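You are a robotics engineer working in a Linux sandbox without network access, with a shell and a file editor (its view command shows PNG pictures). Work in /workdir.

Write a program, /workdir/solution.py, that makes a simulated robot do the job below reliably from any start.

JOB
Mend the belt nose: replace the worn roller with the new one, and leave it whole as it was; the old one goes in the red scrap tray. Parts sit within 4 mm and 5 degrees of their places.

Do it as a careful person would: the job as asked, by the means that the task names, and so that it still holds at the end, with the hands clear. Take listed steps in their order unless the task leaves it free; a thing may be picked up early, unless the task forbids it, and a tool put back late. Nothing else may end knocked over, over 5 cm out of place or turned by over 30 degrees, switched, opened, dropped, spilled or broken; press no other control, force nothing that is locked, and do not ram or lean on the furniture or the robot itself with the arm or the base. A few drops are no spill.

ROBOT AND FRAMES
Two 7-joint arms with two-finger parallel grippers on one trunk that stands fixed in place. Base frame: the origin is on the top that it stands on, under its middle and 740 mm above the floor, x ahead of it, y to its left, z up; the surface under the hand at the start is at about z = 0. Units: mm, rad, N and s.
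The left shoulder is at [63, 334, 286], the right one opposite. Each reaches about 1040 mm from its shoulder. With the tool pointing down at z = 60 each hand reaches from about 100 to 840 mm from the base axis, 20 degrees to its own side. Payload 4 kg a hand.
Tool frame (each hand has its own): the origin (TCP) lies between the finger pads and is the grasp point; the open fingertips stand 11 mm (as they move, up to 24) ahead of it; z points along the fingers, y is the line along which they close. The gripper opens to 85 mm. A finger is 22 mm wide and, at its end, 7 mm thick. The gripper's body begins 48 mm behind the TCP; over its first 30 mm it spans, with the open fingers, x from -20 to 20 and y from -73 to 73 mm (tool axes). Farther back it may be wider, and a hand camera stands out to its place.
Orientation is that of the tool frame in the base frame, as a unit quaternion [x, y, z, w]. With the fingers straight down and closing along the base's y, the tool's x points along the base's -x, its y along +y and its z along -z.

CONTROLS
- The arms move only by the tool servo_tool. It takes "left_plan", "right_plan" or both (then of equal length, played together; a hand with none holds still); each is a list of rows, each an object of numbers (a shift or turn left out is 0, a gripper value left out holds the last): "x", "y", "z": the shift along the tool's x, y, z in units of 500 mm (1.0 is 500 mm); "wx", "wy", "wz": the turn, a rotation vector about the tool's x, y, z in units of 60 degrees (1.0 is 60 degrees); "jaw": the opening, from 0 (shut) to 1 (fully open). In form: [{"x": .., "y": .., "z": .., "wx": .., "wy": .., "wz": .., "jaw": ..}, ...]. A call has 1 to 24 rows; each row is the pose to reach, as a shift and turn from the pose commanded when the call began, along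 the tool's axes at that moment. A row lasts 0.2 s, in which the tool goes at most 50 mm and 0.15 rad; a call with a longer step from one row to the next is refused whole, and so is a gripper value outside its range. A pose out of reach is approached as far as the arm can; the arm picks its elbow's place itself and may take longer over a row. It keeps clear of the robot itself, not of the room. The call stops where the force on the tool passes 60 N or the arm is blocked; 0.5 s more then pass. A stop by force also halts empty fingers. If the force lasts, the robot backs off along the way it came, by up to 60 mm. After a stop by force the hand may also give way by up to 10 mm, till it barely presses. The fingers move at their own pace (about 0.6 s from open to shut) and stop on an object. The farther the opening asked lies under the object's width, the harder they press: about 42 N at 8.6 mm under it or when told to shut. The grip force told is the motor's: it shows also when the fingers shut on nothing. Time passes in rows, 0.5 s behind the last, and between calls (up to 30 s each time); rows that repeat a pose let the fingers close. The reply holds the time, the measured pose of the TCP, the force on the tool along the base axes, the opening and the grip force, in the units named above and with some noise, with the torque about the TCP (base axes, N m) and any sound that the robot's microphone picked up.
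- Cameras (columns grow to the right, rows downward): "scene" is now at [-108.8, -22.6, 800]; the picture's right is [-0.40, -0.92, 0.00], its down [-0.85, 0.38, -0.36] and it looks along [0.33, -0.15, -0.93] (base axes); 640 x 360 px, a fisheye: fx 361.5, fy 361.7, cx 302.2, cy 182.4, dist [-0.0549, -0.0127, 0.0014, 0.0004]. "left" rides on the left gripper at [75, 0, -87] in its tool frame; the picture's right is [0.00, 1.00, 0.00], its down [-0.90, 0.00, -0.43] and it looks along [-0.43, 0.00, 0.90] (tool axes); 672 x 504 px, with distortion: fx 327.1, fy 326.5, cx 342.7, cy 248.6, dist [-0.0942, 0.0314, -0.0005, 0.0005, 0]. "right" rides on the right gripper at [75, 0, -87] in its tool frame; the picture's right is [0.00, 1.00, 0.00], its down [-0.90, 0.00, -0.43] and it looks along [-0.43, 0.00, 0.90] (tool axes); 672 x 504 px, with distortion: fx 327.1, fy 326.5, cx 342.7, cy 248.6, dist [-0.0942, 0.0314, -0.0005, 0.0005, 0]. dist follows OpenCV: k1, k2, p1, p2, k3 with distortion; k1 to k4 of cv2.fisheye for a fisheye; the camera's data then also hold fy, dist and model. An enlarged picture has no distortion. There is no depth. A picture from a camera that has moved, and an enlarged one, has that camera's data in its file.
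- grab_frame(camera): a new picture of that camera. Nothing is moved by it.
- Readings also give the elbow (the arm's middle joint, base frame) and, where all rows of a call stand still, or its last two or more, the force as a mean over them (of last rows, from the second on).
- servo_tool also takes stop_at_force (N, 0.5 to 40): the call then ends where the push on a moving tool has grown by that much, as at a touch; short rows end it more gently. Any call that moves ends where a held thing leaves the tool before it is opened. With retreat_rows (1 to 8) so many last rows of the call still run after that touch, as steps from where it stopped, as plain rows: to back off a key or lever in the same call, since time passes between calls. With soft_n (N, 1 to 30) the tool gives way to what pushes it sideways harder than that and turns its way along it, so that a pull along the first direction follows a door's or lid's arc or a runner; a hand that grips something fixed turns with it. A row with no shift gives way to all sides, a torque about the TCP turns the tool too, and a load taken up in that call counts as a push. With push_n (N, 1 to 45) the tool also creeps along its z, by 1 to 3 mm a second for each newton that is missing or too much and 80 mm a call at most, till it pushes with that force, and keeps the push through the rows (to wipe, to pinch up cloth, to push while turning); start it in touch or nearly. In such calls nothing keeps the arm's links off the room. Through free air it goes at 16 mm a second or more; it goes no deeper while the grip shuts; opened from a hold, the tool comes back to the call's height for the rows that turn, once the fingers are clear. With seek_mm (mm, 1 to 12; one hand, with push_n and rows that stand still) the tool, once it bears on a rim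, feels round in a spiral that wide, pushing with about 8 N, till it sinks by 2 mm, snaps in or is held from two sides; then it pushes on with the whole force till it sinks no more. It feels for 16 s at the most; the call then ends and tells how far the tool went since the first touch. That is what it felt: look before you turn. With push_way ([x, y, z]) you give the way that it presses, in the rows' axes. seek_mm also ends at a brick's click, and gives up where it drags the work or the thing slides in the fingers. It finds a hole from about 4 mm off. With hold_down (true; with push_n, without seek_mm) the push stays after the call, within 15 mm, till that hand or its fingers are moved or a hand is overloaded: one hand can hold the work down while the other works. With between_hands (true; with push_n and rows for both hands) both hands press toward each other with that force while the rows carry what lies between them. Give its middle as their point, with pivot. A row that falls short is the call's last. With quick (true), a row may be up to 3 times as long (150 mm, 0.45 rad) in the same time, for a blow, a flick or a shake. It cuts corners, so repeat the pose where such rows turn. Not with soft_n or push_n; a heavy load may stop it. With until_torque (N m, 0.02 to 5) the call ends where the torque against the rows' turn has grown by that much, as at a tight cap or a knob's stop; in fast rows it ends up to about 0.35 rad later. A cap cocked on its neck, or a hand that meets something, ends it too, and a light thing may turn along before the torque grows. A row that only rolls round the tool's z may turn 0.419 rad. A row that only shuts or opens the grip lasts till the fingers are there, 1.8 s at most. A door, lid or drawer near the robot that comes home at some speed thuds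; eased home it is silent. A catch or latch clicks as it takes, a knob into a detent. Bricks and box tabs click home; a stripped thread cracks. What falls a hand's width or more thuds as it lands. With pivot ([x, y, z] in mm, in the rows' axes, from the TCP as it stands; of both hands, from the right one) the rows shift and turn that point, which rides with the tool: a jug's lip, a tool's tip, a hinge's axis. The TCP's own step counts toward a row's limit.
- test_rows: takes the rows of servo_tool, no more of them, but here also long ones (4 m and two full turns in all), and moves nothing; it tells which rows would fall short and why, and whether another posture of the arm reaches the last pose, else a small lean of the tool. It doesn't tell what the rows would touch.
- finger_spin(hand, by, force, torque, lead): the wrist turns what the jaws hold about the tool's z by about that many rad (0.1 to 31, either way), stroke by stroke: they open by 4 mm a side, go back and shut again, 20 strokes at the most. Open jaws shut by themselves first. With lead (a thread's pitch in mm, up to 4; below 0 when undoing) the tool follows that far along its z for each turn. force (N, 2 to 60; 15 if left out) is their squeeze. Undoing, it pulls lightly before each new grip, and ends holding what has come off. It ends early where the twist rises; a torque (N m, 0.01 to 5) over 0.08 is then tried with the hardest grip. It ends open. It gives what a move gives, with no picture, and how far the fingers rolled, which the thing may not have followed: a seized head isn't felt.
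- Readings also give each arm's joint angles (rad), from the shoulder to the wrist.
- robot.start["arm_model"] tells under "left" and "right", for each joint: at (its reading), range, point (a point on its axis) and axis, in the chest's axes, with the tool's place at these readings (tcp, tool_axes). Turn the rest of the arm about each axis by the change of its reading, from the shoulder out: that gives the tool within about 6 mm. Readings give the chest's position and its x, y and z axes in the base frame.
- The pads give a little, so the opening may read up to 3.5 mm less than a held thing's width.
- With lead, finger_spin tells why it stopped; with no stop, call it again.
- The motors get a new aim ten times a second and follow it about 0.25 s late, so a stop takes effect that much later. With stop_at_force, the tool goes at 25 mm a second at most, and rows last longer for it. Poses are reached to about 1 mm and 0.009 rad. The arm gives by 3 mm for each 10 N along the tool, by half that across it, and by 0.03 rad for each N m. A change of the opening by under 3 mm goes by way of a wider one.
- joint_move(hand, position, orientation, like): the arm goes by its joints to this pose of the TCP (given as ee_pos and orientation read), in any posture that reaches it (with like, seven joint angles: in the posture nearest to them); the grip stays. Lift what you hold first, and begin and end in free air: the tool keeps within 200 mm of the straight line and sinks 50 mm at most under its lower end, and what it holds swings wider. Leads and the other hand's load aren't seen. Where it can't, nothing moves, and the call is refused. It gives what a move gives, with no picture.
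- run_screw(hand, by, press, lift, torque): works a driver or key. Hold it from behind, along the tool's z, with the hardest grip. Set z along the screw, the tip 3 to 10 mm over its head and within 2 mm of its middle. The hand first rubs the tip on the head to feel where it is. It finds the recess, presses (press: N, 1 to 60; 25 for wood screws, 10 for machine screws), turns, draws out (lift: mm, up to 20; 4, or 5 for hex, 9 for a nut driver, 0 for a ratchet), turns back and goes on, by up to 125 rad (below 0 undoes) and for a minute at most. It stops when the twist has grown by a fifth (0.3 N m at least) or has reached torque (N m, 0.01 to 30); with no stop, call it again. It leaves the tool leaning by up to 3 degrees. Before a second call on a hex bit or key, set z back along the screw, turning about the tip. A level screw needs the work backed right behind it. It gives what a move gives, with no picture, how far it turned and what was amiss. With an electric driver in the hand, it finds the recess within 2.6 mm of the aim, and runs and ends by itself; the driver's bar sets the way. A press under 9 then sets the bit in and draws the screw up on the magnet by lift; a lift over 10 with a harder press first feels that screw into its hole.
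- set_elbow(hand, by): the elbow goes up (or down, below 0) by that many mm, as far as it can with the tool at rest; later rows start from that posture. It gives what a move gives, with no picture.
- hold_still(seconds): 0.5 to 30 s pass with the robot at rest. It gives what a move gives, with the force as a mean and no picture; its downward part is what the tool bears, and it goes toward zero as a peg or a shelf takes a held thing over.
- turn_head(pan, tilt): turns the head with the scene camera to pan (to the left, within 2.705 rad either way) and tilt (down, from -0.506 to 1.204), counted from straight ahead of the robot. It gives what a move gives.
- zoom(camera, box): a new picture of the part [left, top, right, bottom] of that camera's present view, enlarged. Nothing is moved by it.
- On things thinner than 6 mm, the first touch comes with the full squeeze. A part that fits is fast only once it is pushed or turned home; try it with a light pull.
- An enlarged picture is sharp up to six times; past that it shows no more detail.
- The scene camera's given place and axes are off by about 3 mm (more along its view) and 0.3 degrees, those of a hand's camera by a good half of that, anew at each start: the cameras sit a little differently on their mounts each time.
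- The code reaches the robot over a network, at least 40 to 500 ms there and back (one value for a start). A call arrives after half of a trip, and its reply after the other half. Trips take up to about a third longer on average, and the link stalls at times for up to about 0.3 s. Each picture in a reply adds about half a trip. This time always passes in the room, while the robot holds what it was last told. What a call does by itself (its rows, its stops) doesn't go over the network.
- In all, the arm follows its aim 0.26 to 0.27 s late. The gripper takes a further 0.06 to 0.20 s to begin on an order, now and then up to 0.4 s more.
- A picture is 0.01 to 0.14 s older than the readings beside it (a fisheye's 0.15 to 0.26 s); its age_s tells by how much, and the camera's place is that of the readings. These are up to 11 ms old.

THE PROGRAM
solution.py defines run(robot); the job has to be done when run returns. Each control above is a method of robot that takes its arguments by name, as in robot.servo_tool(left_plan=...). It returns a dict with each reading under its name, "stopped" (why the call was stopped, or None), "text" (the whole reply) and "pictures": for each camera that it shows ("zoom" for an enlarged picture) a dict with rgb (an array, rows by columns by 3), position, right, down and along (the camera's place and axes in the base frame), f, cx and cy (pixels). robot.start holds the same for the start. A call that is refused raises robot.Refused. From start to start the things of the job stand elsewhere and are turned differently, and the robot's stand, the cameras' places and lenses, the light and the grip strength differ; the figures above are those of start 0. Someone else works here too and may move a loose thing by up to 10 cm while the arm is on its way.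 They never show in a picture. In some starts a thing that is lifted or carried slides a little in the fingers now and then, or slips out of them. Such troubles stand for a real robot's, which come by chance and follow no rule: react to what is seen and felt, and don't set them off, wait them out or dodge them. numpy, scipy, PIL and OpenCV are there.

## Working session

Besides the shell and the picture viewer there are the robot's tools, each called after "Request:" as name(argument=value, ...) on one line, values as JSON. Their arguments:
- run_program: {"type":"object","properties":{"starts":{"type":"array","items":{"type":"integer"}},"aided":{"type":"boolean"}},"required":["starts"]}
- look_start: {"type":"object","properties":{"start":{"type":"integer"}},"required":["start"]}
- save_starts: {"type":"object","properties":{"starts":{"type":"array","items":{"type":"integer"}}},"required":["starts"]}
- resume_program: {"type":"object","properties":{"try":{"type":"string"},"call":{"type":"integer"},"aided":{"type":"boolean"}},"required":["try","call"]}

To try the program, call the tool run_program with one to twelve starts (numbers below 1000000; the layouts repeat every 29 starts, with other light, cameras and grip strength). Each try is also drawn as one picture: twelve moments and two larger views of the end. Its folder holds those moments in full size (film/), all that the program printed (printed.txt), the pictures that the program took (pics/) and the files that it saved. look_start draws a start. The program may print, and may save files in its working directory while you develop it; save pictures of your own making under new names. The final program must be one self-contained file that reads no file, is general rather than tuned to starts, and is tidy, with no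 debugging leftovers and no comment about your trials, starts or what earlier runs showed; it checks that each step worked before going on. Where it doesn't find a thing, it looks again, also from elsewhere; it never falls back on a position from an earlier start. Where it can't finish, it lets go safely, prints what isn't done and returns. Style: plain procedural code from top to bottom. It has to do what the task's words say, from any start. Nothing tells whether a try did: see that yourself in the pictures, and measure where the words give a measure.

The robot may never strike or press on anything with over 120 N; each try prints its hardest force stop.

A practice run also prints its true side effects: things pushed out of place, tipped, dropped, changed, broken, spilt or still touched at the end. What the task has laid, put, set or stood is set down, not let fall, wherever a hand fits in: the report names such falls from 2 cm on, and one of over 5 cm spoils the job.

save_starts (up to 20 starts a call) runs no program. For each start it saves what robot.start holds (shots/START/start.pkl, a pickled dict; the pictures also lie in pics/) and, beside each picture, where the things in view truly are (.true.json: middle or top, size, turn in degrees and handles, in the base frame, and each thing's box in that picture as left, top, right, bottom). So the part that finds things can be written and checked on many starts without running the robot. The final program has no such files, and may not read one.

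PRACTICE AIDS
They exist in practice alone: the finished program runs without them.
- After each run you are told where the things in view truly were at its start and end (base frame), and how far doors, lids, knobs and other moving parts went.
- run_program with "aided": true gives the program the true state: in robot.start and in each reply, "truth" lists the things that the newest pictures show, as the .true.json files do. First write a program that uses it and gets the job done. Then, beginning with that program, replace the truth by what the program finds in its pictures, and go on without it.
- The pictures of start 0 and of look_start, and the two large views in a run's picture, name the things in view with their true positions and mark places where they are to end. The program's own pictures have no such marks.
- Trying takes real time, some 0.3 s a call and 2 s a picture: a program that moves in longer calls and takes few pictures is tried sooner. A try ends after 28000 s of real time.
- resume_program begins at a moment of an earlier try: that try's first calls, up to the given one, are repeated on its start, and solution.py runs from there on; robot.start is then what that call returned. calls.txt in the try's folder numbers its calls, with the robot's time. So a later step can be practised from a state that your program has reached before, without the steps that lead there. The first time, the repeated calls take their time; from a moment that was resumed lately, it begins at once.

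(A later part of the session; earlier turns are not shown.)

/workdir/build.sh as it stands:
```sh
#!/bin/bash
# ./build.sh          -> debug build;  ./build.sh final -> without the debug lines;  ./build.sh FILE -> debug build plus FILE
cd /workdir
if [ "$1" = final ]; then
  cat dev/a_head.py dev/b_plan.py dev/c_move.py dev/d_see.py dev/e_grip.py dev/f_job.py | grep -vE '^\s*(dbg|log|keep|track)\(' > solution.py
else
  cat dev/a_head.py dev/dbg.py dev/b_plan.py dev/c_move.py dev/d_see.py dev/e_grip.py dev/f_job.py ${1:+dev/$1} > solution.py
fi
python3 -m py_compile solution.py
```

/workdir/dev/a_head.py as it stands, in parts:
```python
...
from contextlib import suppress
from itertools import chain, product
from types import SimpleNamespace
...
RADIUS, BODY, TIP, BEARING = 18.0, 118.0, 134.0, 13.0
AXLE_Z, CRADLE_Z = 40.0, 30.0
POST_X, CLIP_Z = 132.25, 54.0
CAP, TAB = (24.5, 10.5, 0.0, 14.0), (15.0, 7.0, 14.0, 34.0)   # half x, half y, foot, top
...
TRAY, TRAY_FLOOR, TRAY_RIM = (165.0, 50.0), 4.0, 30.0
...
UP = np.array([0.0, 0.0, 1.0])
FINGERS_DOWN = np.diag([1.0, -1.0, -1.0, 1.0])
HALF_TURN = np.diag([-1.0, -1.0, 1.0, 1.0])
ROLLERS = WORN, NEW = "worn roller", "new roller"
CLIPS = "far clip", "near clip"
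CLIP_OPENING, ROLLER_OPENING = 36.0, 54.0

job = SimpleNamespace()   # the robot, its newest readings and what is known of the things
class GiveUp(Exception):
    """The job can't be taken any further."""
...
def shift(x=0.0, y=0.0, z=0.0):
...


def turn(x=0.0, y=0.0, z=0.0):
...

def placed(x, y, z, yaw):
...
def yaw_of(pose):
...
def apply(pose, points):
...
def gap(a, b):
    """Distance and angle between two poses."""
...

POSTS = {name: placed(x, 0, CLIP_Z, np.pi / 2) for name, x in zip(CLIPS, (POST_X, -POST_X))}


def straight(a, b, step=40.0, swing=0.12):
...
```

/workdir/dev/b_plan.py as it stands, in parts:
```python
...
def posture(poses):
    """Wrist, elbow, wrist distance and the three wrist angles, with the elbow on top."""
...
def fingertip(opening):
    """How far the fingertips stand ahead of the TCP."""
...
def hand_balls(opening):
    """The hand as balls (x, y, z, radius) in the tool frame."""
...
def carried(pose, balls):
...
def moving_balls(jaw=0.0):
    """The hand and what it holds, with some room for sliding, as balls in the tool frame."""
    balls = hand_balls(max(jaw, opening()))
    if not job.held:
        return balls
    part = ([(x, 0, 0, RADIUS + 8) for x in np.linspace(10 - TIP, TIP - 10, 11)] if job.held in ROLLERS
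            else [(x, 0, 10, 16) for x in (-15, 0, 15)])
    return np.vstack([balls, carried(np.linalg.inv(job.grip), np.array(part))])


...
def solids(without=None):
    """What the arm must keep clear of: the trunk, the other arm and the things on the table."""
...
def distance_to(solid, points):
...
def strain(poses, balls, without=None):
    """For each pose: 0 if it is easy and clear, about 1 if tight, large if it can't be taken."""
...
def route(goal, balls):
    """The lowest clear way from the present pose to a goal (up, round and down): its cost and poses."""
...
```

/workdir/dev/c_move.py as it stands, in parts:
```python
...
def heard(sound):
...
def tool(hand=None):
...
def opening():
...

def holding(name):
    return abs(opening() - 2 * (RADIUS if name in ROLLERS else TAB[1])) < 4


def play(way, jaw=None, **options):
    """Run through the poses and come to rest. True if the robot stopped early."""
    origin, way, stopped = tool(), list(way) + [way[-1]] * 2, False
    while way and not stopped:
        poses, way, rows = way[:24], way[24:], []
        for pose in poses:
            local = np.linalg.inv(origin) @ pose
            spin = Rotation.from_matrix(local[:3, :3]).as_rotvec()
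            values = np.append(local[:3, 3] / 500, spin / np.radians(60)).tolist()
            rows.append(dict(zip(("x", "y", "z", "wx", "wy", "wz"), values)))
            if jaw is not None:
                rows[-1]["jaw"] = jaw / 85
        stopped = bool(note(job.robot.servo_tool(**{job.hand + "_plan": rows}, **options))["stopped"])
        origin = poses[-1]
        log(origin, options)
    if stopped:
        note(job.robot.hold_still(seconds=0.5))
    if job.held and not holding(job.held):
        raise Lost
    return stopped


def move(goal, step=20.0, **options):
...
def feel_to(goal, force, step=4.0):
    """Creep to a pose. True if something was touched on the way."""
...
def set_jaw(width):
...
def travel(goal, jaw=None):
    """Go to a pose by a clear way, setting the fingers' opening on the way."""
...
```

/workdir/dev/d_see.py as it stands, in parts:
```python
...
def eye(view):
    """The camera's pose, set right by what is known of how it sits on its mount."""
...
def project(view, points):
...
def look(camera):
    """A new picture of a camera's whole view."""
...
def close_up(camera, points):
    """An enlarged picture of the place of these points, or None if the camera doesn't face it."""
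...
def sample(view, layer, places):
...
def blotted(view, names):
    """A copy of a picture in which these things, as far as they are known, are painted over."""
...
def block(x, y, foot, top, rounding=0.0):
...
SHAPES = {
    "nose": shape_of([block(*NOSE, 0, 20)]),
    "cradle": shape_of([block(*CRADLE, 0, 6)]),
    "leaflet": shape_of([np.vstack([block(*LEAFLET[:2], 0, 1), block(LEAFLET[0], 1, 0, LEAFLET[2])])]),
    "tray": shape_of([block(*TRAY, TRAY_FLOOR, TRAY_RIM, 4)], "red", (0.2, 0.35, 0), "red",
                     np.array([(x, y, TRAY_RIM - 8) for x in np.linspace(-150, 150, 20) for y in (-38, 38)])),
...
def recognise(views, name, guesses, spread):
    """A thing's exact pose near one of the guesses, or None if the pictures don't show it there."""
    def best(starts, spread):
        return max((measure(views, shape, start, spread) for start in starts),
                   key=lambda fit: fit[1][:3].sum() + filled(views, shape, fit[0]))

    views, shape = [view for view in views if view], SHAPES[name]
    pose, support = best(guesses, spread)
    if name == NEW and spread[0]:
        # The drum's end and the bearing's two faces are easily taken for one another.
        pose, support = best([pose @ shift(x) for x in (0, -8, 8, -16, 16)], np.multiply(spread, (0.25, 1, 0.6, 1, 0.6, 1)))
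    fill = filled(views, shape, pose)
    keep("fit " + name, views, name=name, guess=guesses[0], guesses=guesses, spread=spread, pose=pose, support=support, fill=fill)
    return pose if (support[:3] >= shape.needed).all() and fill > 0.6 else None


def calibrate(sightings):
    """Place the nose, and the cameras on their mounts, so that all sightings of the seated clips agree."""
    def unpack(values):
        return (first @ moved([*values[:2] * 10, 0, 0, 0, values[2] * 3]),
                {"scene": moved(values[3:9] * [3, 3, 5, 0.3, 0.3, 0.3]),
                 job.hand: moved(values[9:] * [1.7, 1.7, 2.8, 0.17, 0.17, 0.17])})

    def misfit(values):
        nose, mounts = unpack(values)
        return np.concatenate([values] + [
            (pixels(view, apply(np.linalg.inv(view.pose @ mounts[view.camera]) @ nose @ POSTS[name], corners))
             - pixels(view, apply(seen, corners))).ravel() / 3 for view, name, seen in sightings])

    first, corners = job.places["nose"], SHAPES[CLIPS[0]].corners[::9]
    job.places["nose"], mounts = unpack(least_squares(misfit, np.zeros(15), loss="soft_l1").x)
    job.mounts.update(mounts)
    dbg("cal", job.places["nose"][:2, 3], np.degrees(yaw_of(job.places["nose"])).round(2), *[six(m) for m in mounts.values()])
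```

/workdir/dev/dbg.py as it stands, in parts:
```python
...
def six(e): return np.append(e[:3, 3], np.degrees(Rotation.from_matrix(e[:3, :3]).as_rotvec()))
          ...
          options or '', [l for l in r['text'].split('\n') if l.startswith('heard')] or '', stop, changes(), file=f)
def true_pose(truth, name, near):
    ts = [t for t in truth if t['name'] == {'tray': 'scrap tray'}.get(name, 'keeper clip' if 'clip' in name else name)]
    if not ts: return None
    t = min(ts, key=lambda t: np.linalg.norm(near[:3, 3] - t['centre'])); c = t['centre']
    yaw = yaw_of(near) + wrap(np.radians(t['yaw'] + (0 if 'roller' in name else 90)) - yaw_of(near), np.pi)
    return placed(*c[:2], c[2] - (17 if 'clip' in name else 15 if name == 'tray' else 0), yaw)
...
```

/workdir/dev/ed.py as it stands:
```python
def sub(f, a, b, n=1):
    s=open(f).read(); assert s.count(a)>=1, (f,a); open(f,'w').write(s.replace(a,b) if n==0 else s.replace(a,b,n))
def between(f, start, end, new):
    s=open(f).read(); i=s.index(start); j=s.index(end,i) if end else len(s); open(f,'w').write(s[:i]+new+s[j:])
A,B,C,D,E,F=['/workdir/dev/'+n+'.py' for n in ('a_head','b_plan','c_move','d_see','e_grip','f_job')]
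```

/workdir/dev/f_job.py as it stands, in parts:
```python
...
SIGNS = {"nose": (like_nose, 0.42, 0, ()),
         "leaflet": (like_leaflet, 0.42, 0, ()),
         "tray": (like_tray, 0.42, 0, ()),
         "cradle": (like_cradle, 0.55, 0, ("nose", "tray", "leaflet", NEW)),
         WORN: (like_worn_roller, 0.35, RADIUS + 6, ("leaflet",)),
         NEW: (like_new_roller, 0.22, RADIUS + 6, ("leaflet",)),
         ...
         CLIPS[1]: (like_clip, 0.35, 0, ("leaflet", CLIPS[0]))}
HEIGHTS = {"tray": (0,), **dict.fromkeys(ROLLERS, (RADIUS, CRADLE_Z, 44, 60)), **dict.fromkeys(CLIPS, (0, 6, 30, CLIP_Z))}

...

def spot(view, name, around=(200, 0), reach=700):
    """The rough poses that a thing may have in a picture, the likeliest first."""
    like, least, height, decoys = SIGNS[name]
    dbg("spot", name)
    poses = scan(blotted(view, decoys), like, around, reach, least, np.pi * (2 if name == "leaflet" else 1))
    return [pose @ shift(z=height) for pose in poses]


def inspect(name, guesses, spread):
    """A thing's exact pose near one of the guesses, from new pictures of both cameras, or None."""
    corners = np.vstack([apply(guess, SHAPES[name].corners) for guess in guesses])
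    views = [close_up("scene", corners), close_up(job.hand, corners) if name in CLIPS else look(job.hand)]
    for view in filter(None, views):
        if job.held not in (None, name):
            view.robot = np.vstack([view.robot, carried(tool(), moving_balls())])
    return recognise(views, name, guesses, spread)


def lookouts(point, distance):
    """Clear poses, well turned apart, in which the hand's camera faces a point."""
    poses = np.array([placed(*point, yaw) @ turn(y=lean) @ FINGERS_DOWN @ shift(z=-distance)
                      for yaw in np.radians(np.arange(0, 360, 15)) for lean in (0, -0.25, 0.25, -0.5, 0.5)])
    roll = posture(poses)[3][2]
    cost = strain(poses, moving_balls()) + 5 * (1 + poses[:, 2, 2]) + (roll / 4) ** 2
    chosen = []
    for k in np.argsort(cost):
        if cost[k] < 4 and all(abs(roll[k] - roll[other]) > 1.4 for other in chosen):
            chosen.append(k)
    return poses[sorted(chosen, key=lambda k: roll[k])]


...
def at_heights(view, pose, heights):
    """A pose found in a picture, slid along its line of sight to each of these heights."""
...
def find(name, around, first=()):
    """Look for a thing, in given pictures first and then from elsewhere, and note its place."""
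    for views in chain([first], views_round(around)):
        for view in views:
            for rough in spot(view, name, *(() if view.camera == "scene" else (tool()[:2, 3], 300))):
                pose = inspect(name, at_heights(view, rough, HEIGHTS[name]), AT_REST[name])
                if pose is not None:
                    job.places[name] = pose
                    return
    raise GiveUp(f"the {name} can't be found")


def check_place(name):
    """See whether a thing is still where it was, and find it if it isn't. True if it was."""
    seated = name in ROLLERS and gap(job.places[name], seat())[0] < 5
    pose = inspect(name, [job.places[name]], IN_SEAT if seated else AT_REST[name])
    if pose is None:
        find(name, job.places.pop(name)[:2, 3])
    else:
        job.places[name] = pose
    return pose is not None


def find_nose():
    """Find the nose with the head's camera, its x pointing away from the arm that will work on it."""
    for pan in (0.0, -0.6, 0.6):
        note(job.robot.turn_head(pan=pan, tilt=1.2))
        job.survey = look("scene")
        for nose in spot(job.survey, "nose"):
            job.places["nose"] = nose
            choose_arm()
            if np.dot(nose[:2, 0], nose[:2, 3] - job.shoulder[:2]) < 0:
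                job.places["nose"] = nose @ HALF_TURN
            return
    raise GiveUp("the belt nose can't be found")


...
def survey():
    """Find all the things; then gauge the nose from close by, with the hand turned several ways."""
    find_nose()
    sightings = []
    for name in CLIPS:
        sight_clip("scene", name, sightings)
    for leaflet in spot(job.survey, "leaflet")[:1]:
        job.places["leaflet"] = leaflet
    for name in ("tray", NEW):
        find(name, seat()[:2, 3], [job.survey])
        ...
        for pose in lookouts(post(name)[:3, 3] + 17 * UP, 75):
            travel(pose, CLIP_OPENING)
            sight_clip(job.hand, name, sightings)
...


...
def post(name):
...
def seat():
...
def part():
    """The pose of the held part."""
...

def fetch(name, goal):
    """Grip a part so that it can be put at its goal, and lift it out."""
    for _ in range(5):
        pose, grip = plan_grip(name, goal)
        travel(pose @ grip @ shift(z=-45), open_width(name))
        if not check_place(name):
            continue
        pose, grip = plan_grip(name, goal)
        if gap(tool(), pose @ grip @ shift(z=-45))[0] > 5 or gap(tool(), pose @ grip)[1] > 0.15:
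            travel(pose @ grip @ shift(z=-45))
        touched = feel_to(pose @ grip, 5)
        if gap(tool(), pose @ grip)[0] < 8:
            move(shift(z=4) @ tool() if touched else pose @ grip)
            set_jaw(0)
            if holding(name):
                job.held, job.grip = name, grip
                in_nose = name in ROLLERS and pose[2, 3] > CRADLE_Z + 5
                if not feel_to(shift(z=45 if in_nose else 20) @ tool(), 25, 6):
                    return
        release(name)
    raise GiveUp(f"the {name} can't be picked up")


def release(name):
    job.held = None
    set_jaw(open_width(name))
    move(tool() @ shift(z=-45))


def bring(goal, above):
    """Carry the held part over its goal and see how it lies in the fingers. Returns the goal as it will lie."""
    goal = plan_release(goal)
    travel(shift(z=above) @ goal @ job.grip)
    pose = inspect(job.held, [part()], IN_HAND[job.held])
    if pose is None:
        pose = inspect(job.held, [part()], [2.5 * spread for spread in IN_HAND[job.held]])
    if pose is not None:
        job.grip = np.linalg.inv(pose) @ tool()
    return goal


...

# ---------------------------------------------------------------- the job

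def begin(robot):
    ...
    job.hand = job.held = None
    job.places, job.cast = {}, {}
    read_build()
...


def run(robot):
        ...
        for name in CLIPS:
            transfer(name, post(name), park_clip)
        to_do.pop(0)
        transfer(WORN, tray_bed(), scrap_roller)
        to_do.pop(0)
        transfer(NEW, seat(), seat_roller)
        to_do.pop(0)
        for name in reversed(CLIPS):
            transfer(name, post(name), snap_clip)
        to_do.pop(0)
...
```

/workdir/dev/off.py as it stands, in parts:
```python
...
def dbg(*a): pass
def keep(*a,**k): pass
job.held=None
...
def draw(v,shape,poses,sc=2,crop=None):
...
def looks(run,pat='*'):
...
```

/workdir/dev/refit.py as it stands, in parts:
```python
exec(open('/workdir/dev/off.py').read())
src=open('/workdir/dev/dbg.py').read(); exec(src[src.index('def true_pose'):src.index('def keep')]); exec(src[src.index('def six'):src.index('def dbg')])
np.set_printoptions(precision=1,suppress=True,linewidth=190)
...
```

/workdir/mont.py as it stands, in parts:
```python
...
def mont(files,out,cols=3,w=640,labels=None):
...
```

View /tmp/m1.png

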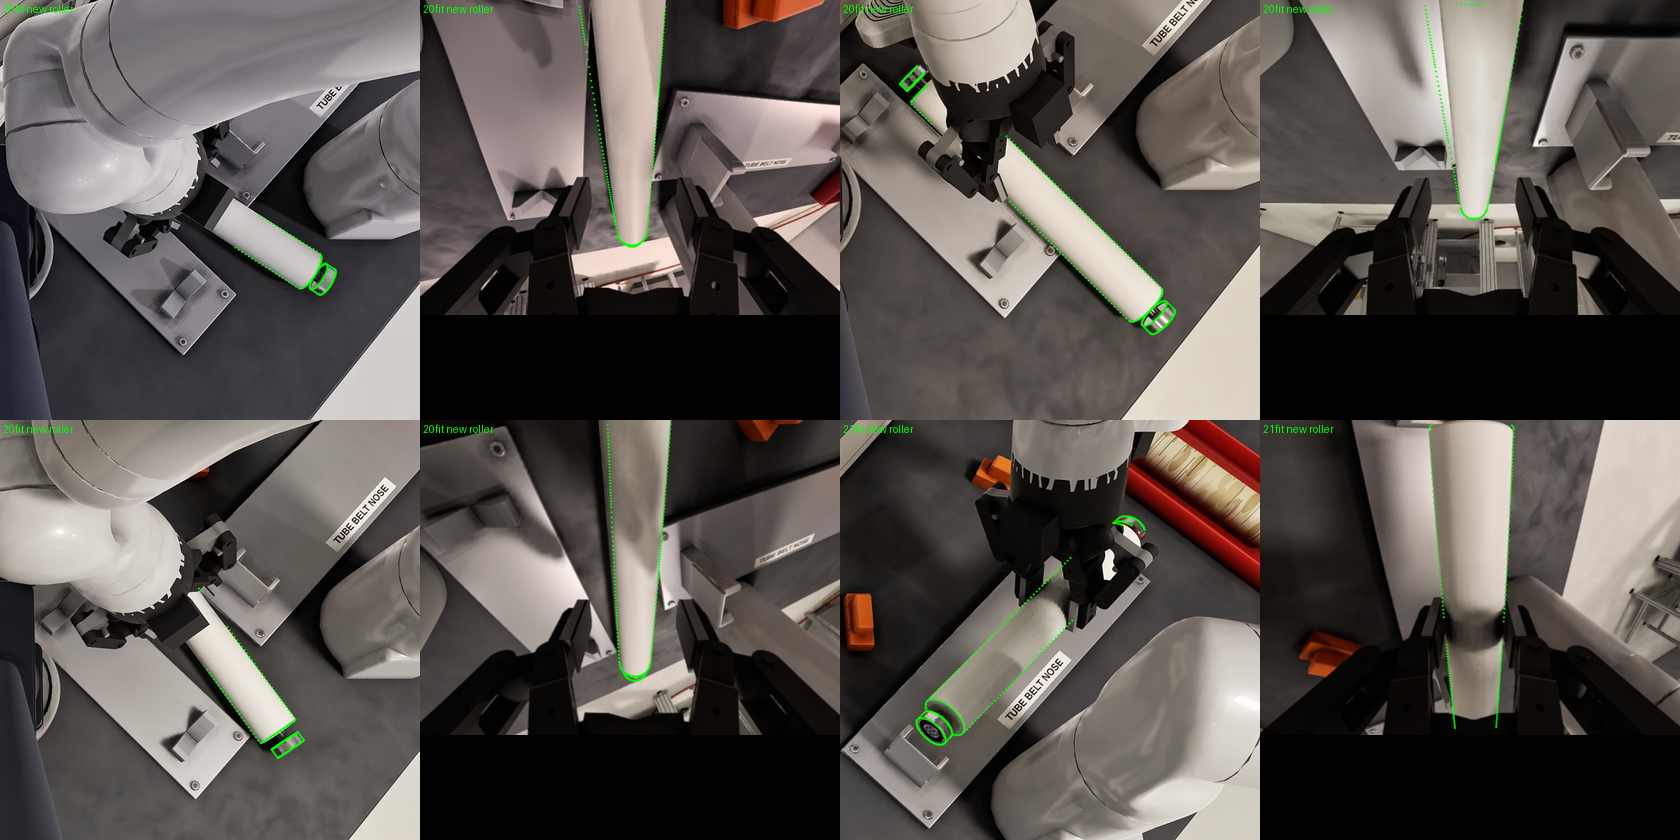

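```bash
cd /workdir && mkdir -p bak && cp -r dev bak/dev_015 && cat > dev/e_grip.py <<'EOF'
# ---------------------------------------------------------------- choosing grips and spots

def family(width, gape, grips, extra=0.0, final=False):
    """Grips (the tool's pose in the part's frame) on one width, and what each is worth avoiding.

    Only a final grip may take a part to its goal; the others serve to get it out of a corner.
    """
    poses, costs = (np.array(column) for column in zip(*grips))
    return SimpleNamespace(width=width, gape=gape, grips=poses, extra=costs + extra, final=final,
                           balls=np.vstack([hand_balls(gape), hand_balls(width)[hand_balls(width)[:, 2] > 10]]))


def drum_grips(places):
    return [(shift(x) @ FINGERS_DOWN @ turn(y=lean) @ shift(z=-depth), (lean / 0.6) ** 2 + (depth / 12) ** 2 + abs(x) / 5)
            for lean in np.radians(np.arange(-36, 37, 4)) for depth in (3, 7, 11, 15, 18) for x in places]


def tab_grips(yaw, width, depths):
    """Grips on a clip's tab, with the fingertips just clear of its cap."""
    return [(turn(z=yaw + flip) @ shift(depth * np.sin(lean), 0, TAB[2] + 2.5 + 11 * abs(np.sin(lean)))
             @ FINGERS_DOWN @ turn(y=lean) @ shift(z=-fingertip(width)), abs(lean) + (5 - depth) / 8)
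            for lean in np.radians(np.arange(-88, 89, 4)) for depth in depths for flip in (0, np.pi)]


def body_grips(middle, width):
    """Grips from all sides on a clip's whole width along the y of a frame in its middle."""
    return [(middle @ flip @ turn(y=lean) @ shift(z=depth - fingertip(width)), (5 - depth) / 5)
            for lean in np.radians(np.arange(0, 360, 6)) for depth in (-3, 1, 5) for flip in (np.eye(4), HALF_TURN)]


def holds(name):
    """The families of grips on a part, the usual one first."""
    if name in ROLLERS:
        return [family(2 * RADIUS, 54, drum_grips((0, -20, 20)), final=True),
                family(2 * RADIUS, 45, drum_grips((0, -20, 20)), 2, final=True),
                family(2 * RADIUS, 45, drum_grips((-70, -45, 45, 70)))]
    return [family(2 * TAB[1], 36, tab_grips(0, 2 * TAB[1], [5]), final=True),
            family(2 * TAB[1], 23, tab_grips(0, 2 * TAB[1], [5]), 2, final=True),
            family(2 * TAB[0], 42, tab_grips(np.pi / 2, 2 * TAB[0], (5, 0, -5))),
            family(2 * CAP[0], 61, body_grips(placed(0, 0, CAP[3] / 2, np.pi / 2), 2 * CAP[0]), 1),
            family(2 * CAP[1], 33, body_grips(shift(z=CAP[3] / 2), 2 * CAP[1]), 1),
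            family(TAB[3], 46, body_grips(shift(z=TAB[3] / 2) @ turn(x=np.pi / 2), TAB[3]), 2)]


def likenesses(name):
    """Turns that leave a part looking the same, and what each is worth avoiding."""
    if name in CLIPS:
        return [np.eye(4), HALF_TURN], [0, 3]
    return zip(*[(flip @ turn(x=roll), (roll / 0.5) ** 2)
                 for roll in np.radians(np.arange(-24, 25, 4)) for flip in (np.eye(4), HALF_TURN)])


def rests(name):
    """The ways to set a part down on the table, and what each is worth avoiding."""
    if name in ROLLERS:
        return [(shift(z=RADIUS), 0)]
    return [(shift(), 0), (ON_ITS_SIDE, 9), (ON_ITS_SIDE @ HALF_TURN, 9)]


def reaches(name, pose, grips, balls):
    """For each grip and likeness: the part's pose, the cost of holding it there, the wrist's roll."""
    turns, extra = (np.array(column) for column in likenesses(name))
    tools = (pose @ turns @ np.array(grips)[:, None]).reshape(-1, 4, 4)
    cost = strain(tools, balls, name) + sum(8 * np.exp(-(np.abs(tools - other)[:, :3] @ [1, 1, 1, 0.01]).sum(axis=1))
                                            for other in job.balks)
    return pose @ turns, cost.reshape(len(grips), -1) + extra, posture(tools)[3][2].reshape(len(grips), -1)


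def in_the_open(tools, balls):
    """The cost of these poses of the tool over a bare table."""
    lowest = (tools[:, 2, :3] @ balls[:, :3].T + tools[:, 2, 3:] - balls[:, 3]).min(axis=1)
    return np.maximum(2 - lowest, 0) ** 2 + (np.arccos(np.clip(-tools[:, 2, 2], -1, 1)) / 0.8) ** 4


def plan_grip(name, goal):
    """The best hold on a part, for taking it straight to its goal or else for setting it down somewhere better."""
    options = []
    for kind in holds(name):
        poses, here, roll = reaches(name, job.places[name], kind.grips, kind.balls)
        here = here + kind.extra[:, None] + (roll / 6) ** 2
        onward = {False: 6 + np.min([in_the_open(rest @ kind.grips, kind.balls) + extra
                                     for rest, extra in rests(name)], axis=0)[:, None]}
        if kind.final:
            _, there, end_roll = reaches(name, goal, kind.grips, kind.balls)
            onward[True] = (there[:, None] + ((roll[:, :, None] - end_roll[:, None]) / 2.5) ** 2).min(axis=2)
        for direct, cost in onward.items():
            grip, likeness = np.unravel_index(np.argmin(here + cost), here.shape)
            options.append(SimpleNamespace(cost=(here + cost).min(), direct=direct, kind=kind,
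                                           pose=poses[likeness], grip=kind.grips[grip]))
    best = min(options, key=lambda option: option.cost)
    dbg('grip', name, 'direct' if best.direct else 'DETOUR', best.kind.width, best.kind.gape, 'at', best.grip[:3, 3], 'dir', (best.grip[:3, 2] * 10).round(), 'lean', np.degrees(np.arccos(-(best.pose @ best.grip)[2, 2])).round(), 'all', np.array([o.cost for o in options]).clip(0, 99), best.cost.round(2))
    if best.cost > 70:
        raise GiveUp(f"the hand can't get at the {name}")
    return best


def plan_release(goal):
    """The goal of the held part, turned the way that suits the grip."""
    poses, cost, roll = reaches(job.held, goal, [job.grip], job.kind.balls)
    return poses[np.argmin(cost + ((roll - posture(tool()[None])[3][2]) / 2.5) ** 2)]


def next_grip(rest, goal):
    """The grip that will take the held part on from a rest: to its goal, or onto its foot if it lies on its side."""
    if rest[2, 2] > 0.9:
        kind = holds(job.held)[0]
        onward = reaches(job.held, goal, kind.grips, kind.balls)[1].min(axis=1)
    else:
        kind = holds(job.held)[2]
        onward = in_the_open(kind.grips, kind.balls)
    return kind.grips[np.argmin(kind.extra + onward + in_the_open(rest @ kind.grips, kind.balls))], kind.balls


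def bare_spots(taken):
    """Level poses for the held part on the bare table, away from the spots taken, and how near and roomy each is."""
    here, yaws = part()[:2, 3], np.radians(np.arange(0, 360, 20))
    grid = np.stack(np.meshgrid(*(at + np.arange(-600, 601, 10) for at in here), [0]), axis=-1)[:, :, 0]
    bare = sample(job.survey, "bare", project(job.survey, grid)) > 0.5
    room = np.min([distance_to(solid, grid + 10 * UP) for solid in solids() + [(t, 0, 40) for t in taken]], axis=0)
    tight = (np.maximum(0, 65 - room) / 12) ** 2 + 100 * (cv2.distanceTransform(np.uint8(bare), cv2.DIST_L2, 3) < 4)
    along = np.linspace(-BODY, BODY, 7) / 10 if job.held in ROLLERS else [0]
    cost = np.array([np.max([np.roll(tight, (-round(k * np.sin(yaw)), -round(k * np.cos(yaw))), (0, 1)) for k in along], axis=0)
                     for yaw in yaws]) + np.linalg.norm(grid[..., :2] - here, axis=-1) / 100
    grid, cost = grid[14:-14:2, 14:-14:2], cost[:, 14:-14:2, 14:-14:2]
    best = np.unravel_index(np.argsort(cost, axis=None)[:7000], cost.shape)
    return np.array([placed(*grid[row, column], yaws[k]) for k, row, column in zip(*best)]), cost[best]


def parking(goal, taken):
    """A pose in which to set the held part down, so that it can be taken on from there to its goal."""
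    spots, away = bare_spots(taken)
    options = [(50, None)]
    for rest, extra in rests(job.held):
        if extra + in_the_open((rest @ job.grip)[None], job.kind.balls)[0] > min(total for total, _ in options):
            continue
        poses, (grip, balls) = spots @ rest, next_grip(rest, goal)
        twist = posture(poses @ job.grip)[3][2] - posture(tool()[None])[3][2]
        cost = extra + away + strain(poses @ job.grip, job.kind.balls) + strain(poses @ grip, balls) + (twist / 1.5) ** 2
        for _ in range(6):
            if cost.min() >= min(total for total, _ in options):
                break
            pose = poses[np.argmin(cost)]
            options.append((cost.min() + route(shift(z=45) @ pose @ job.grip, moving_balls())[0], pose))
            dbg("park", pose[:3, 3], np.degrees(yaw_of(pose)).round(), cost.min().round(2), options[-1][0].round(2))
            cost[np.linalg.norm(poses[:, :3, 3] - pose[:3, 3], axis=1) < 80] = np.inf
    spot = min(options, key=lambda option: option[0])[1]
    if spot is None:
        raise GiveUp(f"there is no room to set the {job.held} down")
    return spot


EOF
cat > /tmp/e3.py <<'EOF'
exec(open('/workdir/dev/ed.py').read())
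sub(A,'CLIP_OPENING, ROLLER_OPENING = 36.0, 54.0\n','')
sub(A,'''zip(CLIPS, (POST_X, -POST_X))}
''','''zip(CLIPS, (POST_X, -POST_X))}
ON_ITS_SIDE = shift(z=13.0) @ turn(x=np.radians(101))   # a clip, on the edges of its cap and its tab
''')
sub(B,'else [(x, 0, 10, 16) for x in (-15, 0, 15)])','else [(x, 0, 10, 16) for x in (-15, 0, 15)] + [(0, 0, 22, 16)])')
sub(C,'''def holding(name):
    return abs(opening() - 2 * (RADIUS if name in ROLLERS else TAB[1])) < 4
''','''def holding():
    return abs(opening() - job.kind.width) < 4
''')
sub(C,'not holding(job.held)','not holding()')
sub(D,'''    return pose if (support[:3] >= shape.needed).all() and fill > 0.6 else None
''','''    return pose if (support[:3] >= np.sign(spread[:3]) * shape.needed).all() and fill > 0.6 else None
''')
sub(D,'''def calibrate(''','''def tumbles(views, guess):
    """The few poses of a clip, lying any way near a guess, that best cover its colour in the pictures."""
    def cover(mask, corners):
        drawn = np.zeros_like(mask)
        for box in corners.reshape(2, 8, 2):
            cv2.fillConvexPoly(drawn, cv2.convexHull(box), 1)
        return np.count_nonzero(drawn & mask) / np.count_nonzero(drawn | mask)

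    patches, rough = [], apply(guess, CAP[3] * UP)
    for view in views:
        count, labels, sizes, middles = cv2.connectedComponentsWithStats(np.uint8(view.layers["orange"] > 0.5))
        if count > 1 and sizes[1:, 4].max() > 500:
            largest = 1 + np.argmax(sizes[1:, 4])
            patches.append((view, np.uint8(labels == largest)[::4, ::4], middles[largest]))
    if not patches:
        return [guess]
    middle = least_squares(lambda point: np.concatenate(
        [(point - rough) / 20] + [project(view, point) - spot for view, _, spot in patches]), rough).x
    poses = [shift(*middle) @ turn(z=yaw) @ turn(y=pitch) @ turn(x=roll) @ shift(z=-CAP[3])
             for yaw in np.radians(np.arange(0, 360, 10)) for pitch in np.radians([0, -25, 25, -65, 65])
             for roll in np.radians([0, 30, 65, 101, 140, 180])]
    corners = np.array([apply(pose, np.vstack([block(*box)[::26] for box in (CAP, TAB)])) for pose in poses])
    scores = np.mean([[cover(mask, spots) for spots in np.int32(project(view, corners) / 4 + 0.5)]
                      for view, mask, _ in patches], axis=0)
    dbg("tumbles", middle, len(patches), np.sort(scores)[::-1][:5] * 100)
    return [poses[k] for k in np.argsort(-scores)[:5]]


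def calibrate(''')
between(F,'HEIGHTS = {','def spot(','''HEIGHTS = {"tray": [0], **dict.fromkeys(ROLLERS, (RADIUS, 24, CRADLE_Z, AXLE_Z)), **dict.fromkeys(CLIPS, (0, CLIP_Z))}

# How far a thing may be from where it is thought to be, in mm and degrees.
AT_REST = {"tray": (8, 5, 0, 0, 0, 2), **dict.fromkeys(ROLLERS, (5, 3, 1, 0, 0.2, 1.5)),
           **dict.fromkeys(CLIPS, (3, 3, 2, 0, 0, 4))}
ASKEW = {"tray": (12, 9, 0, 0, 0, 4), **dict.fromkeys(ROLLERS, (8, 5, 8, 0, 4, 3)),
         **dict.fromkeys(CLIPS, (2, 2, 2, 5, 4, 4))}
IN_SEAT = 0, 1.5, 4, 0, 1.5, 0.5


''')
between(F,'def inspect(','def lookouts(','''def pictures(name, poses):
    """New pictures, from the head and from the hand, of a thing that has one of these poses."""
    corners = np.vstack([apply(pose, SHAPES[name].corners) for pose in poses])
    views = [close_up("scene", corners), close_up(job.hand, corners) if name in CLIPS else look(job.hand)]
    views = [view for view in views if view]
    for view in views:
        if job.held not in (None, name):
            view.robot = np.vstack([view.robot, carried(tool(), moving_balls())])
    return views


def level(pose):
    """The pose made level, if it nearly is, else None."""
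    return placed(*pose[:3, 3], yaw_of(pose)) if pose[2, 2] > 0.99 else None


def identify(name, guesses):
    """A thing's exact pose near the guesses, however it lies, or None."""
    views = pictures(name, guesses)
    if name in CLIPS:
        views = [blotted(view, SIGNS[name][3]) for view in views]
        return recognise(views, name, tumbles(views, guesses[0]), ASKEW[name])
    pose = recognise(views, name, guesses, AT_REST[name])
    return recognise(views, name, guesses, ASKEW[name]) if pose is None else pose


''')
sub(F,'''                pose = inspect(name, at_heights(view, rough, HEIGHTS[name]), AT_REST[name])
''','''                pose = identify(name, at_heights(view, rough, HEIGHTS[name]))
''')
between(F,'def check_place(','def find_nose(','''def check_place(name):
    """See whether a thing is still where it was, and find it if it isn't. True if it was."""
    last = job.places[name]
    guesses, spread = [last], ASKEW[name]
    if name in ROLLERS and np.linalg.norm(last[:3, 3] - seat()[:3, 3]) < 5:
        spread = IN_SEAT
    elif name in ROLLERS and abs(last[2, 0]) < 0.02:
        guesses, spread = [last, *at_heights(job.survey, last, (RADIUS, CRADLE_Z))], AT_REST[name]
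    elif name not in ROLLERS and last[2, 2] > 0.99:
        guesses, spread = [placed(*last[:3, 3], yaw_of(last))], AT_REST[name]
    pose = recognise(pictures(name, guesses), name, guesses, spread)
    if pose is None:
        del job.places[name]
        find(name, last[:2, 3])
        job.places[name] = min((job.places[name] @ flip for flip in (np.eye(4), HALF_TURN)), key=lambda p: gap(p, last)[1])
    else:
        job.places[name] = pose
    return pose is not None


''')
between(F,'def level(','def identify(','')
sub(F,'travel(pose, CLIP_OPENING)','travel(pose, holds(name)[0].gape)')
between(F,'def fetch(','# ---------------------------------------------------------------- the job','''def fetch(name, goal):
    """Grip a part and lift it out. True if this grip can take it to its goal."""
    job.balks = []
    for _ in range(7):
        hold = plan_grip(name, goal)
        travel(hold.pose @ hold.grip @ shift(z=-45), hold.kind.gape)
        if not check_place(name):
            continue
        hold = plan_grip(name, goal)
        job.kind, target = hold.kind, hold.pose @ hold.grip
        if (np.array(gap(tool(), target @ shift(z=-45))) > (5, 0.15)).any() or abs(opening() - job.kind.gape) > 3:
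            travel(target @ shift(z=-45), job.kind.gape)
        touched = feel_to(target, 5)
        if gap(tool(), target)[0] < 7:
            move(shift(z=3) @ tool() if touched else target)
            set_jaw(0)
            if holding():
                job.held, job.grip = name, hold.grip
                on_post = name in CLIPS and hold.pose[2, 3] > CLIP_Z - 5
                if not feel_to(shift(z=20 if on_post else 45) @ tool(), 25, 6):
                    job.balks = []
                    return hold.direct
                feel_to(target, 6)
        job.balks.append(target)
        release()
    raise GiveUp(f"the {name} can't be picked up")


def release():
    job.held = None
    set_jaw(job.kind.gape)
    move(tool() @ shift(z=-45))


def bring(goal, above):
    """Carry the held part over its goal and see how it lies in the fingers. Returns the goal as it will lie."""
    goal = plan_release(goal)
    travel(shift(z=above) @ goal @ job.grip)
    across = np.abs(job.grip[:3, 1])
    spread = np.array((5, 0.5, 3, 0, 3.5, 0.3) if job.held in ROLLERS else (*3 - 2.5 * across, *0.3 + 4.7 * across))
    views = pictures(job.held, [part()])
    for scale in (1, 2.5):
        pose = recognise(views, job.held, [part()], scale * spread)
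        if pose is not None:
            job.grip = np.linalg.inv(pose) @ tool()
            break
    return goal


def lower(goal, start, force, step=4.0):
    """Let the held part straight down on its goal till it bears. Returns how far above it stays."""
    feel_to(shift(z=start) @ goal @ job.grip, 6, 8)
    feel_to(shift(z=-7) @ goal @ job.grip, force, step)
    dbg("lowered", six(np.linalg.inv(goal) @ part()), job.sounds)
    return part()[2, 3] - goal[2, 3]


def transfer(name, goal, put=None):
    """Take a part and put it at its goal, or just set it aside.

    If the grip doesn't suit the goal, the part is set down somewhere better first;
    if it is lost on the way or doesn't end at its goal, it is picked up again.
    """
    for _ in range(8):
        try:
            if fetch(name, goal()) and put and put(name):
                return
            if job.held:
                set_aside(name, goal())
                if not put:
                    return
        except Lost:
            dbg("LOST", name)
            where = part()[:2, 3]
            release()
            del job.places[name]
            find(name, where)
    raise GiveUp(f"the {name} can't be put in its place")


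def leave(name, goal):
    """Let go of a part. Returns where it then lies, in the frame of its goal."""
    job.places[name] = goal
    release()
    check_place(name)
    return np.linalg.inv(goal) @ job.places[name]


def set_aside(name, goal):
    taken = []
    for _ in range(3):
        taken.append(parking(goal, taken))
        place = bring(taken[-1], 45)
        if lower(place, 12, 3, 3) < 8:
            leave(name, place)
            return
        move(shift(z=30) @ tool())
    raise GiveUp(f"there is no room to set the {name} down")


def tray_bed():
    return job.places["tray"] @ shift(z=TRAY_FLOOR + RADIUS)


def scrap_roller(name):
    for _ in range(4):
        bring(tray_bed(), 55)
        if not check_place("tray"):
            continue
        if lower(plan_release(tray_bed()), 35, 6) < 6:
            leave(name, tray_bed())
            check_place("tray")
            ends = apply(np.linalg.inv(tray_bed()) @ job.places[name], [(-BODY, 0, 0), (BODY, 0, 0)])
            return (np.abs(ends) < (TRAY[0] - 10, TRAY[1] - 12, 12)).all()
        move(shift(z=30) @ tool())
    return False


def seat_roller(name):
    """If an end catches on a post, it is pushed up in the fingers: aim farther from that post."""
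    nudge, slope = 0.0, None
    for _ in range(5):
        goal = bring(seat(), 55)
        if slope is not None:
            nudge -= 2.0 * np.sign((part()[2, 0] - slope) * np.dot(part()[:2, 0], seat()[:2, 0]))
        goal, slope = shift(*nudge * seat()[:3, 0]) @ goal, 0.0
        if lower(goal, 40, 10, 3) < 3:
            return (np.abs(leave(name, seat())[:3, 3]) < 5).all()
        move(shift(z=30) @ tool())
    return False


def snap_clip(name):
    for _ in range(3):
        goal = bring(post(name), 25)
        job.sounds.clear()
        height = lower(goal, 13, 16, 2)
        if not heard("snap"):
            play([tool()], push_n=22, seek_mm=4, push_way=(-UP @ tool()[:3, :3]).tolist())
            height = part()[2, 3] - goal[2, 3]
        if heard("snap") or height < 1.5:
            offset = leave(name, post(name))[:3, 3]
            return np.linalg.norm(offset) < (5 if heard("snap") else 2)
        move(shift(z=20) @ tool())
    return False


def let_go():
    """Set down what is held, where it came from if the way there is clear."""
    with suppress(GiveUp, Lost, job.robot.Refused):
        bring(job.places[job.held], 45)
    with suppress(Lost, job.robot.Refused):
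        feel_to(shift(z=-tool()[2, 3]) @ tool(), 6)
    release()


''')
sub(F,'''            transfer(name, post(name), park_clip)''','''            transfer(name, partial(post, name))''')
sub(F,'transfer(WORN, tray_bed(), scrap_roller)','transfer(WORN, tray_bed, scrap_roller)')
sub(F,'transfer(NEW, seat(), seat_roller)','transfer(NEW, seat, seat_roller)')
sub(F,'transfer(name, post(name), snap_clip)','transfer(name, partial(post, name), snap_clip)')
sub(A,'from itertools','from functools import partial\nfrom itertools')
sub(F,'job.places, job.cast = {}, {}','job.places, job.cast, job.balks = {}, {}, []')
EOF
python3 /tmp/e3.py && ./build.sh && cat > dev/offj.py <<'EOF'
exec(open('/workdir/dev/off.py').read())
src=open('/workdir/dev/dbg.py').read(); exec(src[src.index('def true_pose'):src.index('def keep')]); exec(src[src.index('def six'):src.index('def dbg')])
exec(open('/workdir/dev/e_grip.py').read()); exec(open('/workdir/dev/f_job.py').read())
K={}
def keep(*a,**k): K.update(k)
def tilt(p): return np.degrees(np.arccos(np.clip(p[2,2],-1,1))).round()
EOF
cat > /tmp/t6.py <<'EOF'
exec(open('/workdir/dev/offj.py').read())
def dbg(*a): print('   ',*a)
ims=[]
for n in (10,11,12,14,16,19,20,22,24,26,27):
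    L=next(looks('015_start117',f'{n:02d}_*')); t0=time.time()
    r=recognise(L.views,L.name,tumbles(L.views,L.guesses[0]),ASKEW[L.name]); m=K['pose']
    print(n,apply(m,[0,0,17]),tilt(m),np.degrees(yaw_of(m)).round(),m[2,0].round(2),(K['support'][:3]*100).astype(int),K['fill'].round(2),r is not None,round(time.time()-t0,1))
    if n in(10,12,16,19,20,26): ims+=[draw(v,SHAPES[L.name],[m],1) for v in L.views]
mont(ims,'/tmp/m1.png',4,420)
EOF
python3 /tmp/t6.py
```

```text
    tumbles [ 327.5 -438.4   18.3] 2 [62.6 62.5 61.  60.8 60.5]
10 [ 330.4 -435.8   15.9] 76.0 180.0 0.47 [24 56 66] 0.75 False 2.5
    tumbles [ 327.4 -438.9   18.3] 2 [62.3 62.3 62.2 62.1 61.7]
11 [ 330.5 -435.9   15.7] 75.0 -179.0 0.46 [27 57 67] 0.81 False 2.3
    tumbles [ 328.1 -440.2   17.8] 2 [68.3 66.7 66.2 66.1 65.8]
12 [ 325.2 -441.    13.9] 131.0 9.0 -0.59 [37 37 43] 0.91 False 2.5
    tumbles [ 327.5 -441.8   19. ] 2 [73.1 72.6 72.6 71.7 70. ]
14 [ 329.  -447.    15.8] 146.0 14.0 -0.01 [44 58 56] 0.81 False 3.1
    tumbles [ 349.1 -450.4  -17.2] 2 [44.  42.  41.6 41.6 41.1]
16 [ 345.8 -450.1  -13.7] 64.0 -164.0 0.37 [36 31 38] 0.66 False 1.9
    tumbles [ 330.2 -450.5   -5.6] 2 [43.  42.1 41.8 41.8 41.8]
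19 [ 336.5 -448.7   -7.4] 113.0 59.0 0.87 [31 40 36] 0.82 False 2.4
    tumbles [ 330.2 -450.7   -5.7] 2 [42.9 42.5 42.5 42.4 42.3]
20 [ 332.6 -456.5   -4.1] 67.0 25.0 0.43 [61 53 43] 0.67 False 2.4
    tumbles [ 328.9 -443.6   15.9] 1 [69.4 66.9 66.7 66.5 66.1]
22 [ 326.2 -444.4   17.2] 37.0 -136.0 -0.51 [63 51 63] 0.94 False 1.3
    tumbles [ 318.9 -432.9   34.3] 2 [68.9 68.6 68.3 67.4 66.7]
24 [ 318.5 -439.4   30.9] 136.0 11.0 -0.27 [36 69 62] 0.97 False 2.8
    tumbles [ 326.5 -443.6   17.3] 2 [73.2 72.5 72.  71.9 71.7]
26 [ 327.9 -446.3   15.5] 106.0 21.0 -0.31 [52 55 83] 0.97 False 2.8
    tumbles [ 326.6 -443.5   17.3] 2 [73.4 73.  72.1 71.  70.8]
27 [ 327.9 -446.4   15.7] 106.0 21.0 -0.33 [54 56 82] 0.97 False 2.3
```

View /tmp/m1.png

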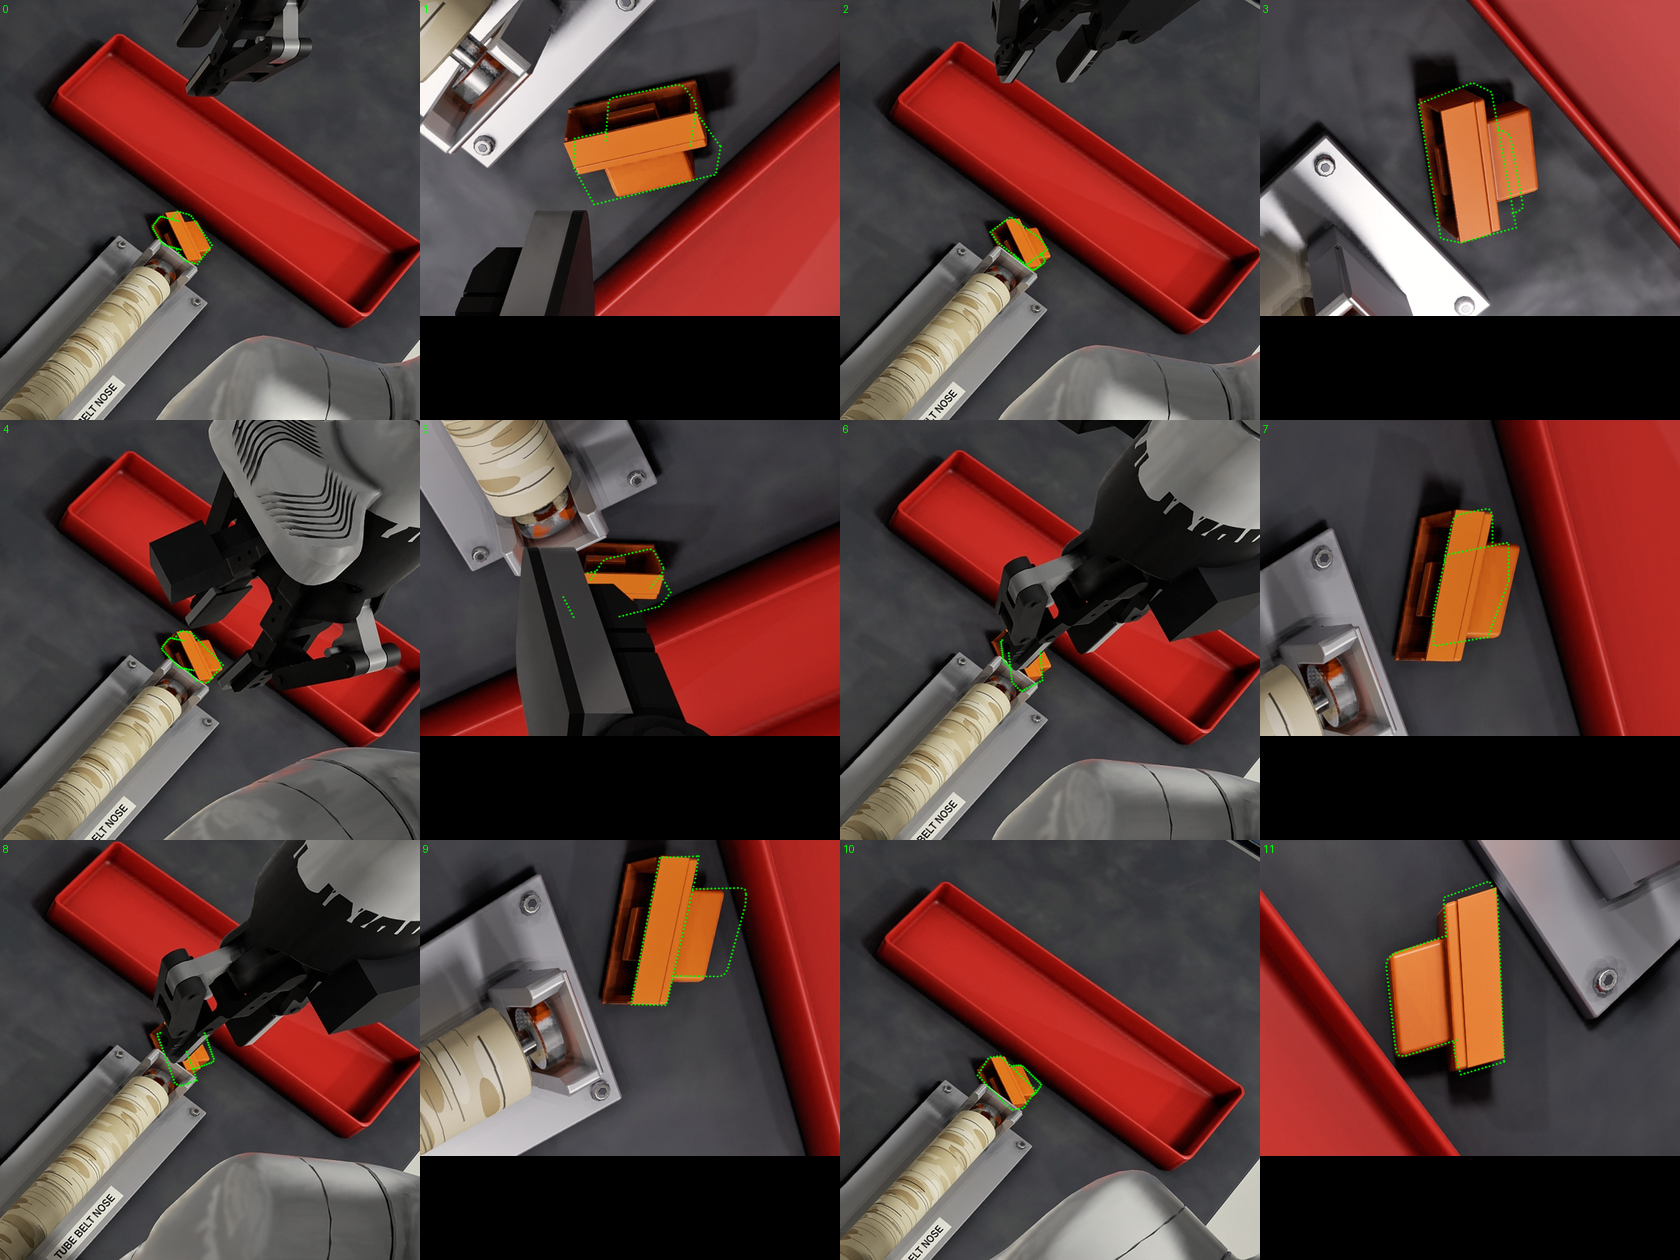

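```bash
cd /workdir && cat > /tmp/t7.py <<'EOF'
exec(open('/workdir/dev/offj.py').read())
ims=[]
for n in (10,12,19):
    L=next(looks('015_start117',f'{n:02d}_*'))
    for v in L.views:
        T=shift(327,-443,10); c=project(v,T[:3,3]).astype(int); r=int(v.lens['f']*45/np.linalg.norm(eye(v)[:3,3]-T[:3,3])); box=(c[0]-r,c[1]-r,c[0]+r,c[1]+r)
        red,green,blue=cv2.split((v.lens['rgb'].astype(np.float32)+1)/job.cast[v.camera])
        hue=(green-blue)/np.maximum(red-blue,1); vivid=(red-blue)/(red+20)
        ims+=[Image.fromarray(v.lens['rgb']).crop(box)]+[Image.fromarray(np.uint8(a.clip(0,1)*255)).convert('RGB').crop(box) for a in (v.layers['orange'],hue*2,vivid)]
        print(v.lens['rgb'].shape)
mont(ims,'/tmp/m1.png',8,230)
EOF
python3 /tmp/t7.py
```

```text
(640, 640, 3)
(506, 672, 3)
(640, 640, 3)
(506, 672, 3)
(640, 640, 3)
(506, 672, 3)
```

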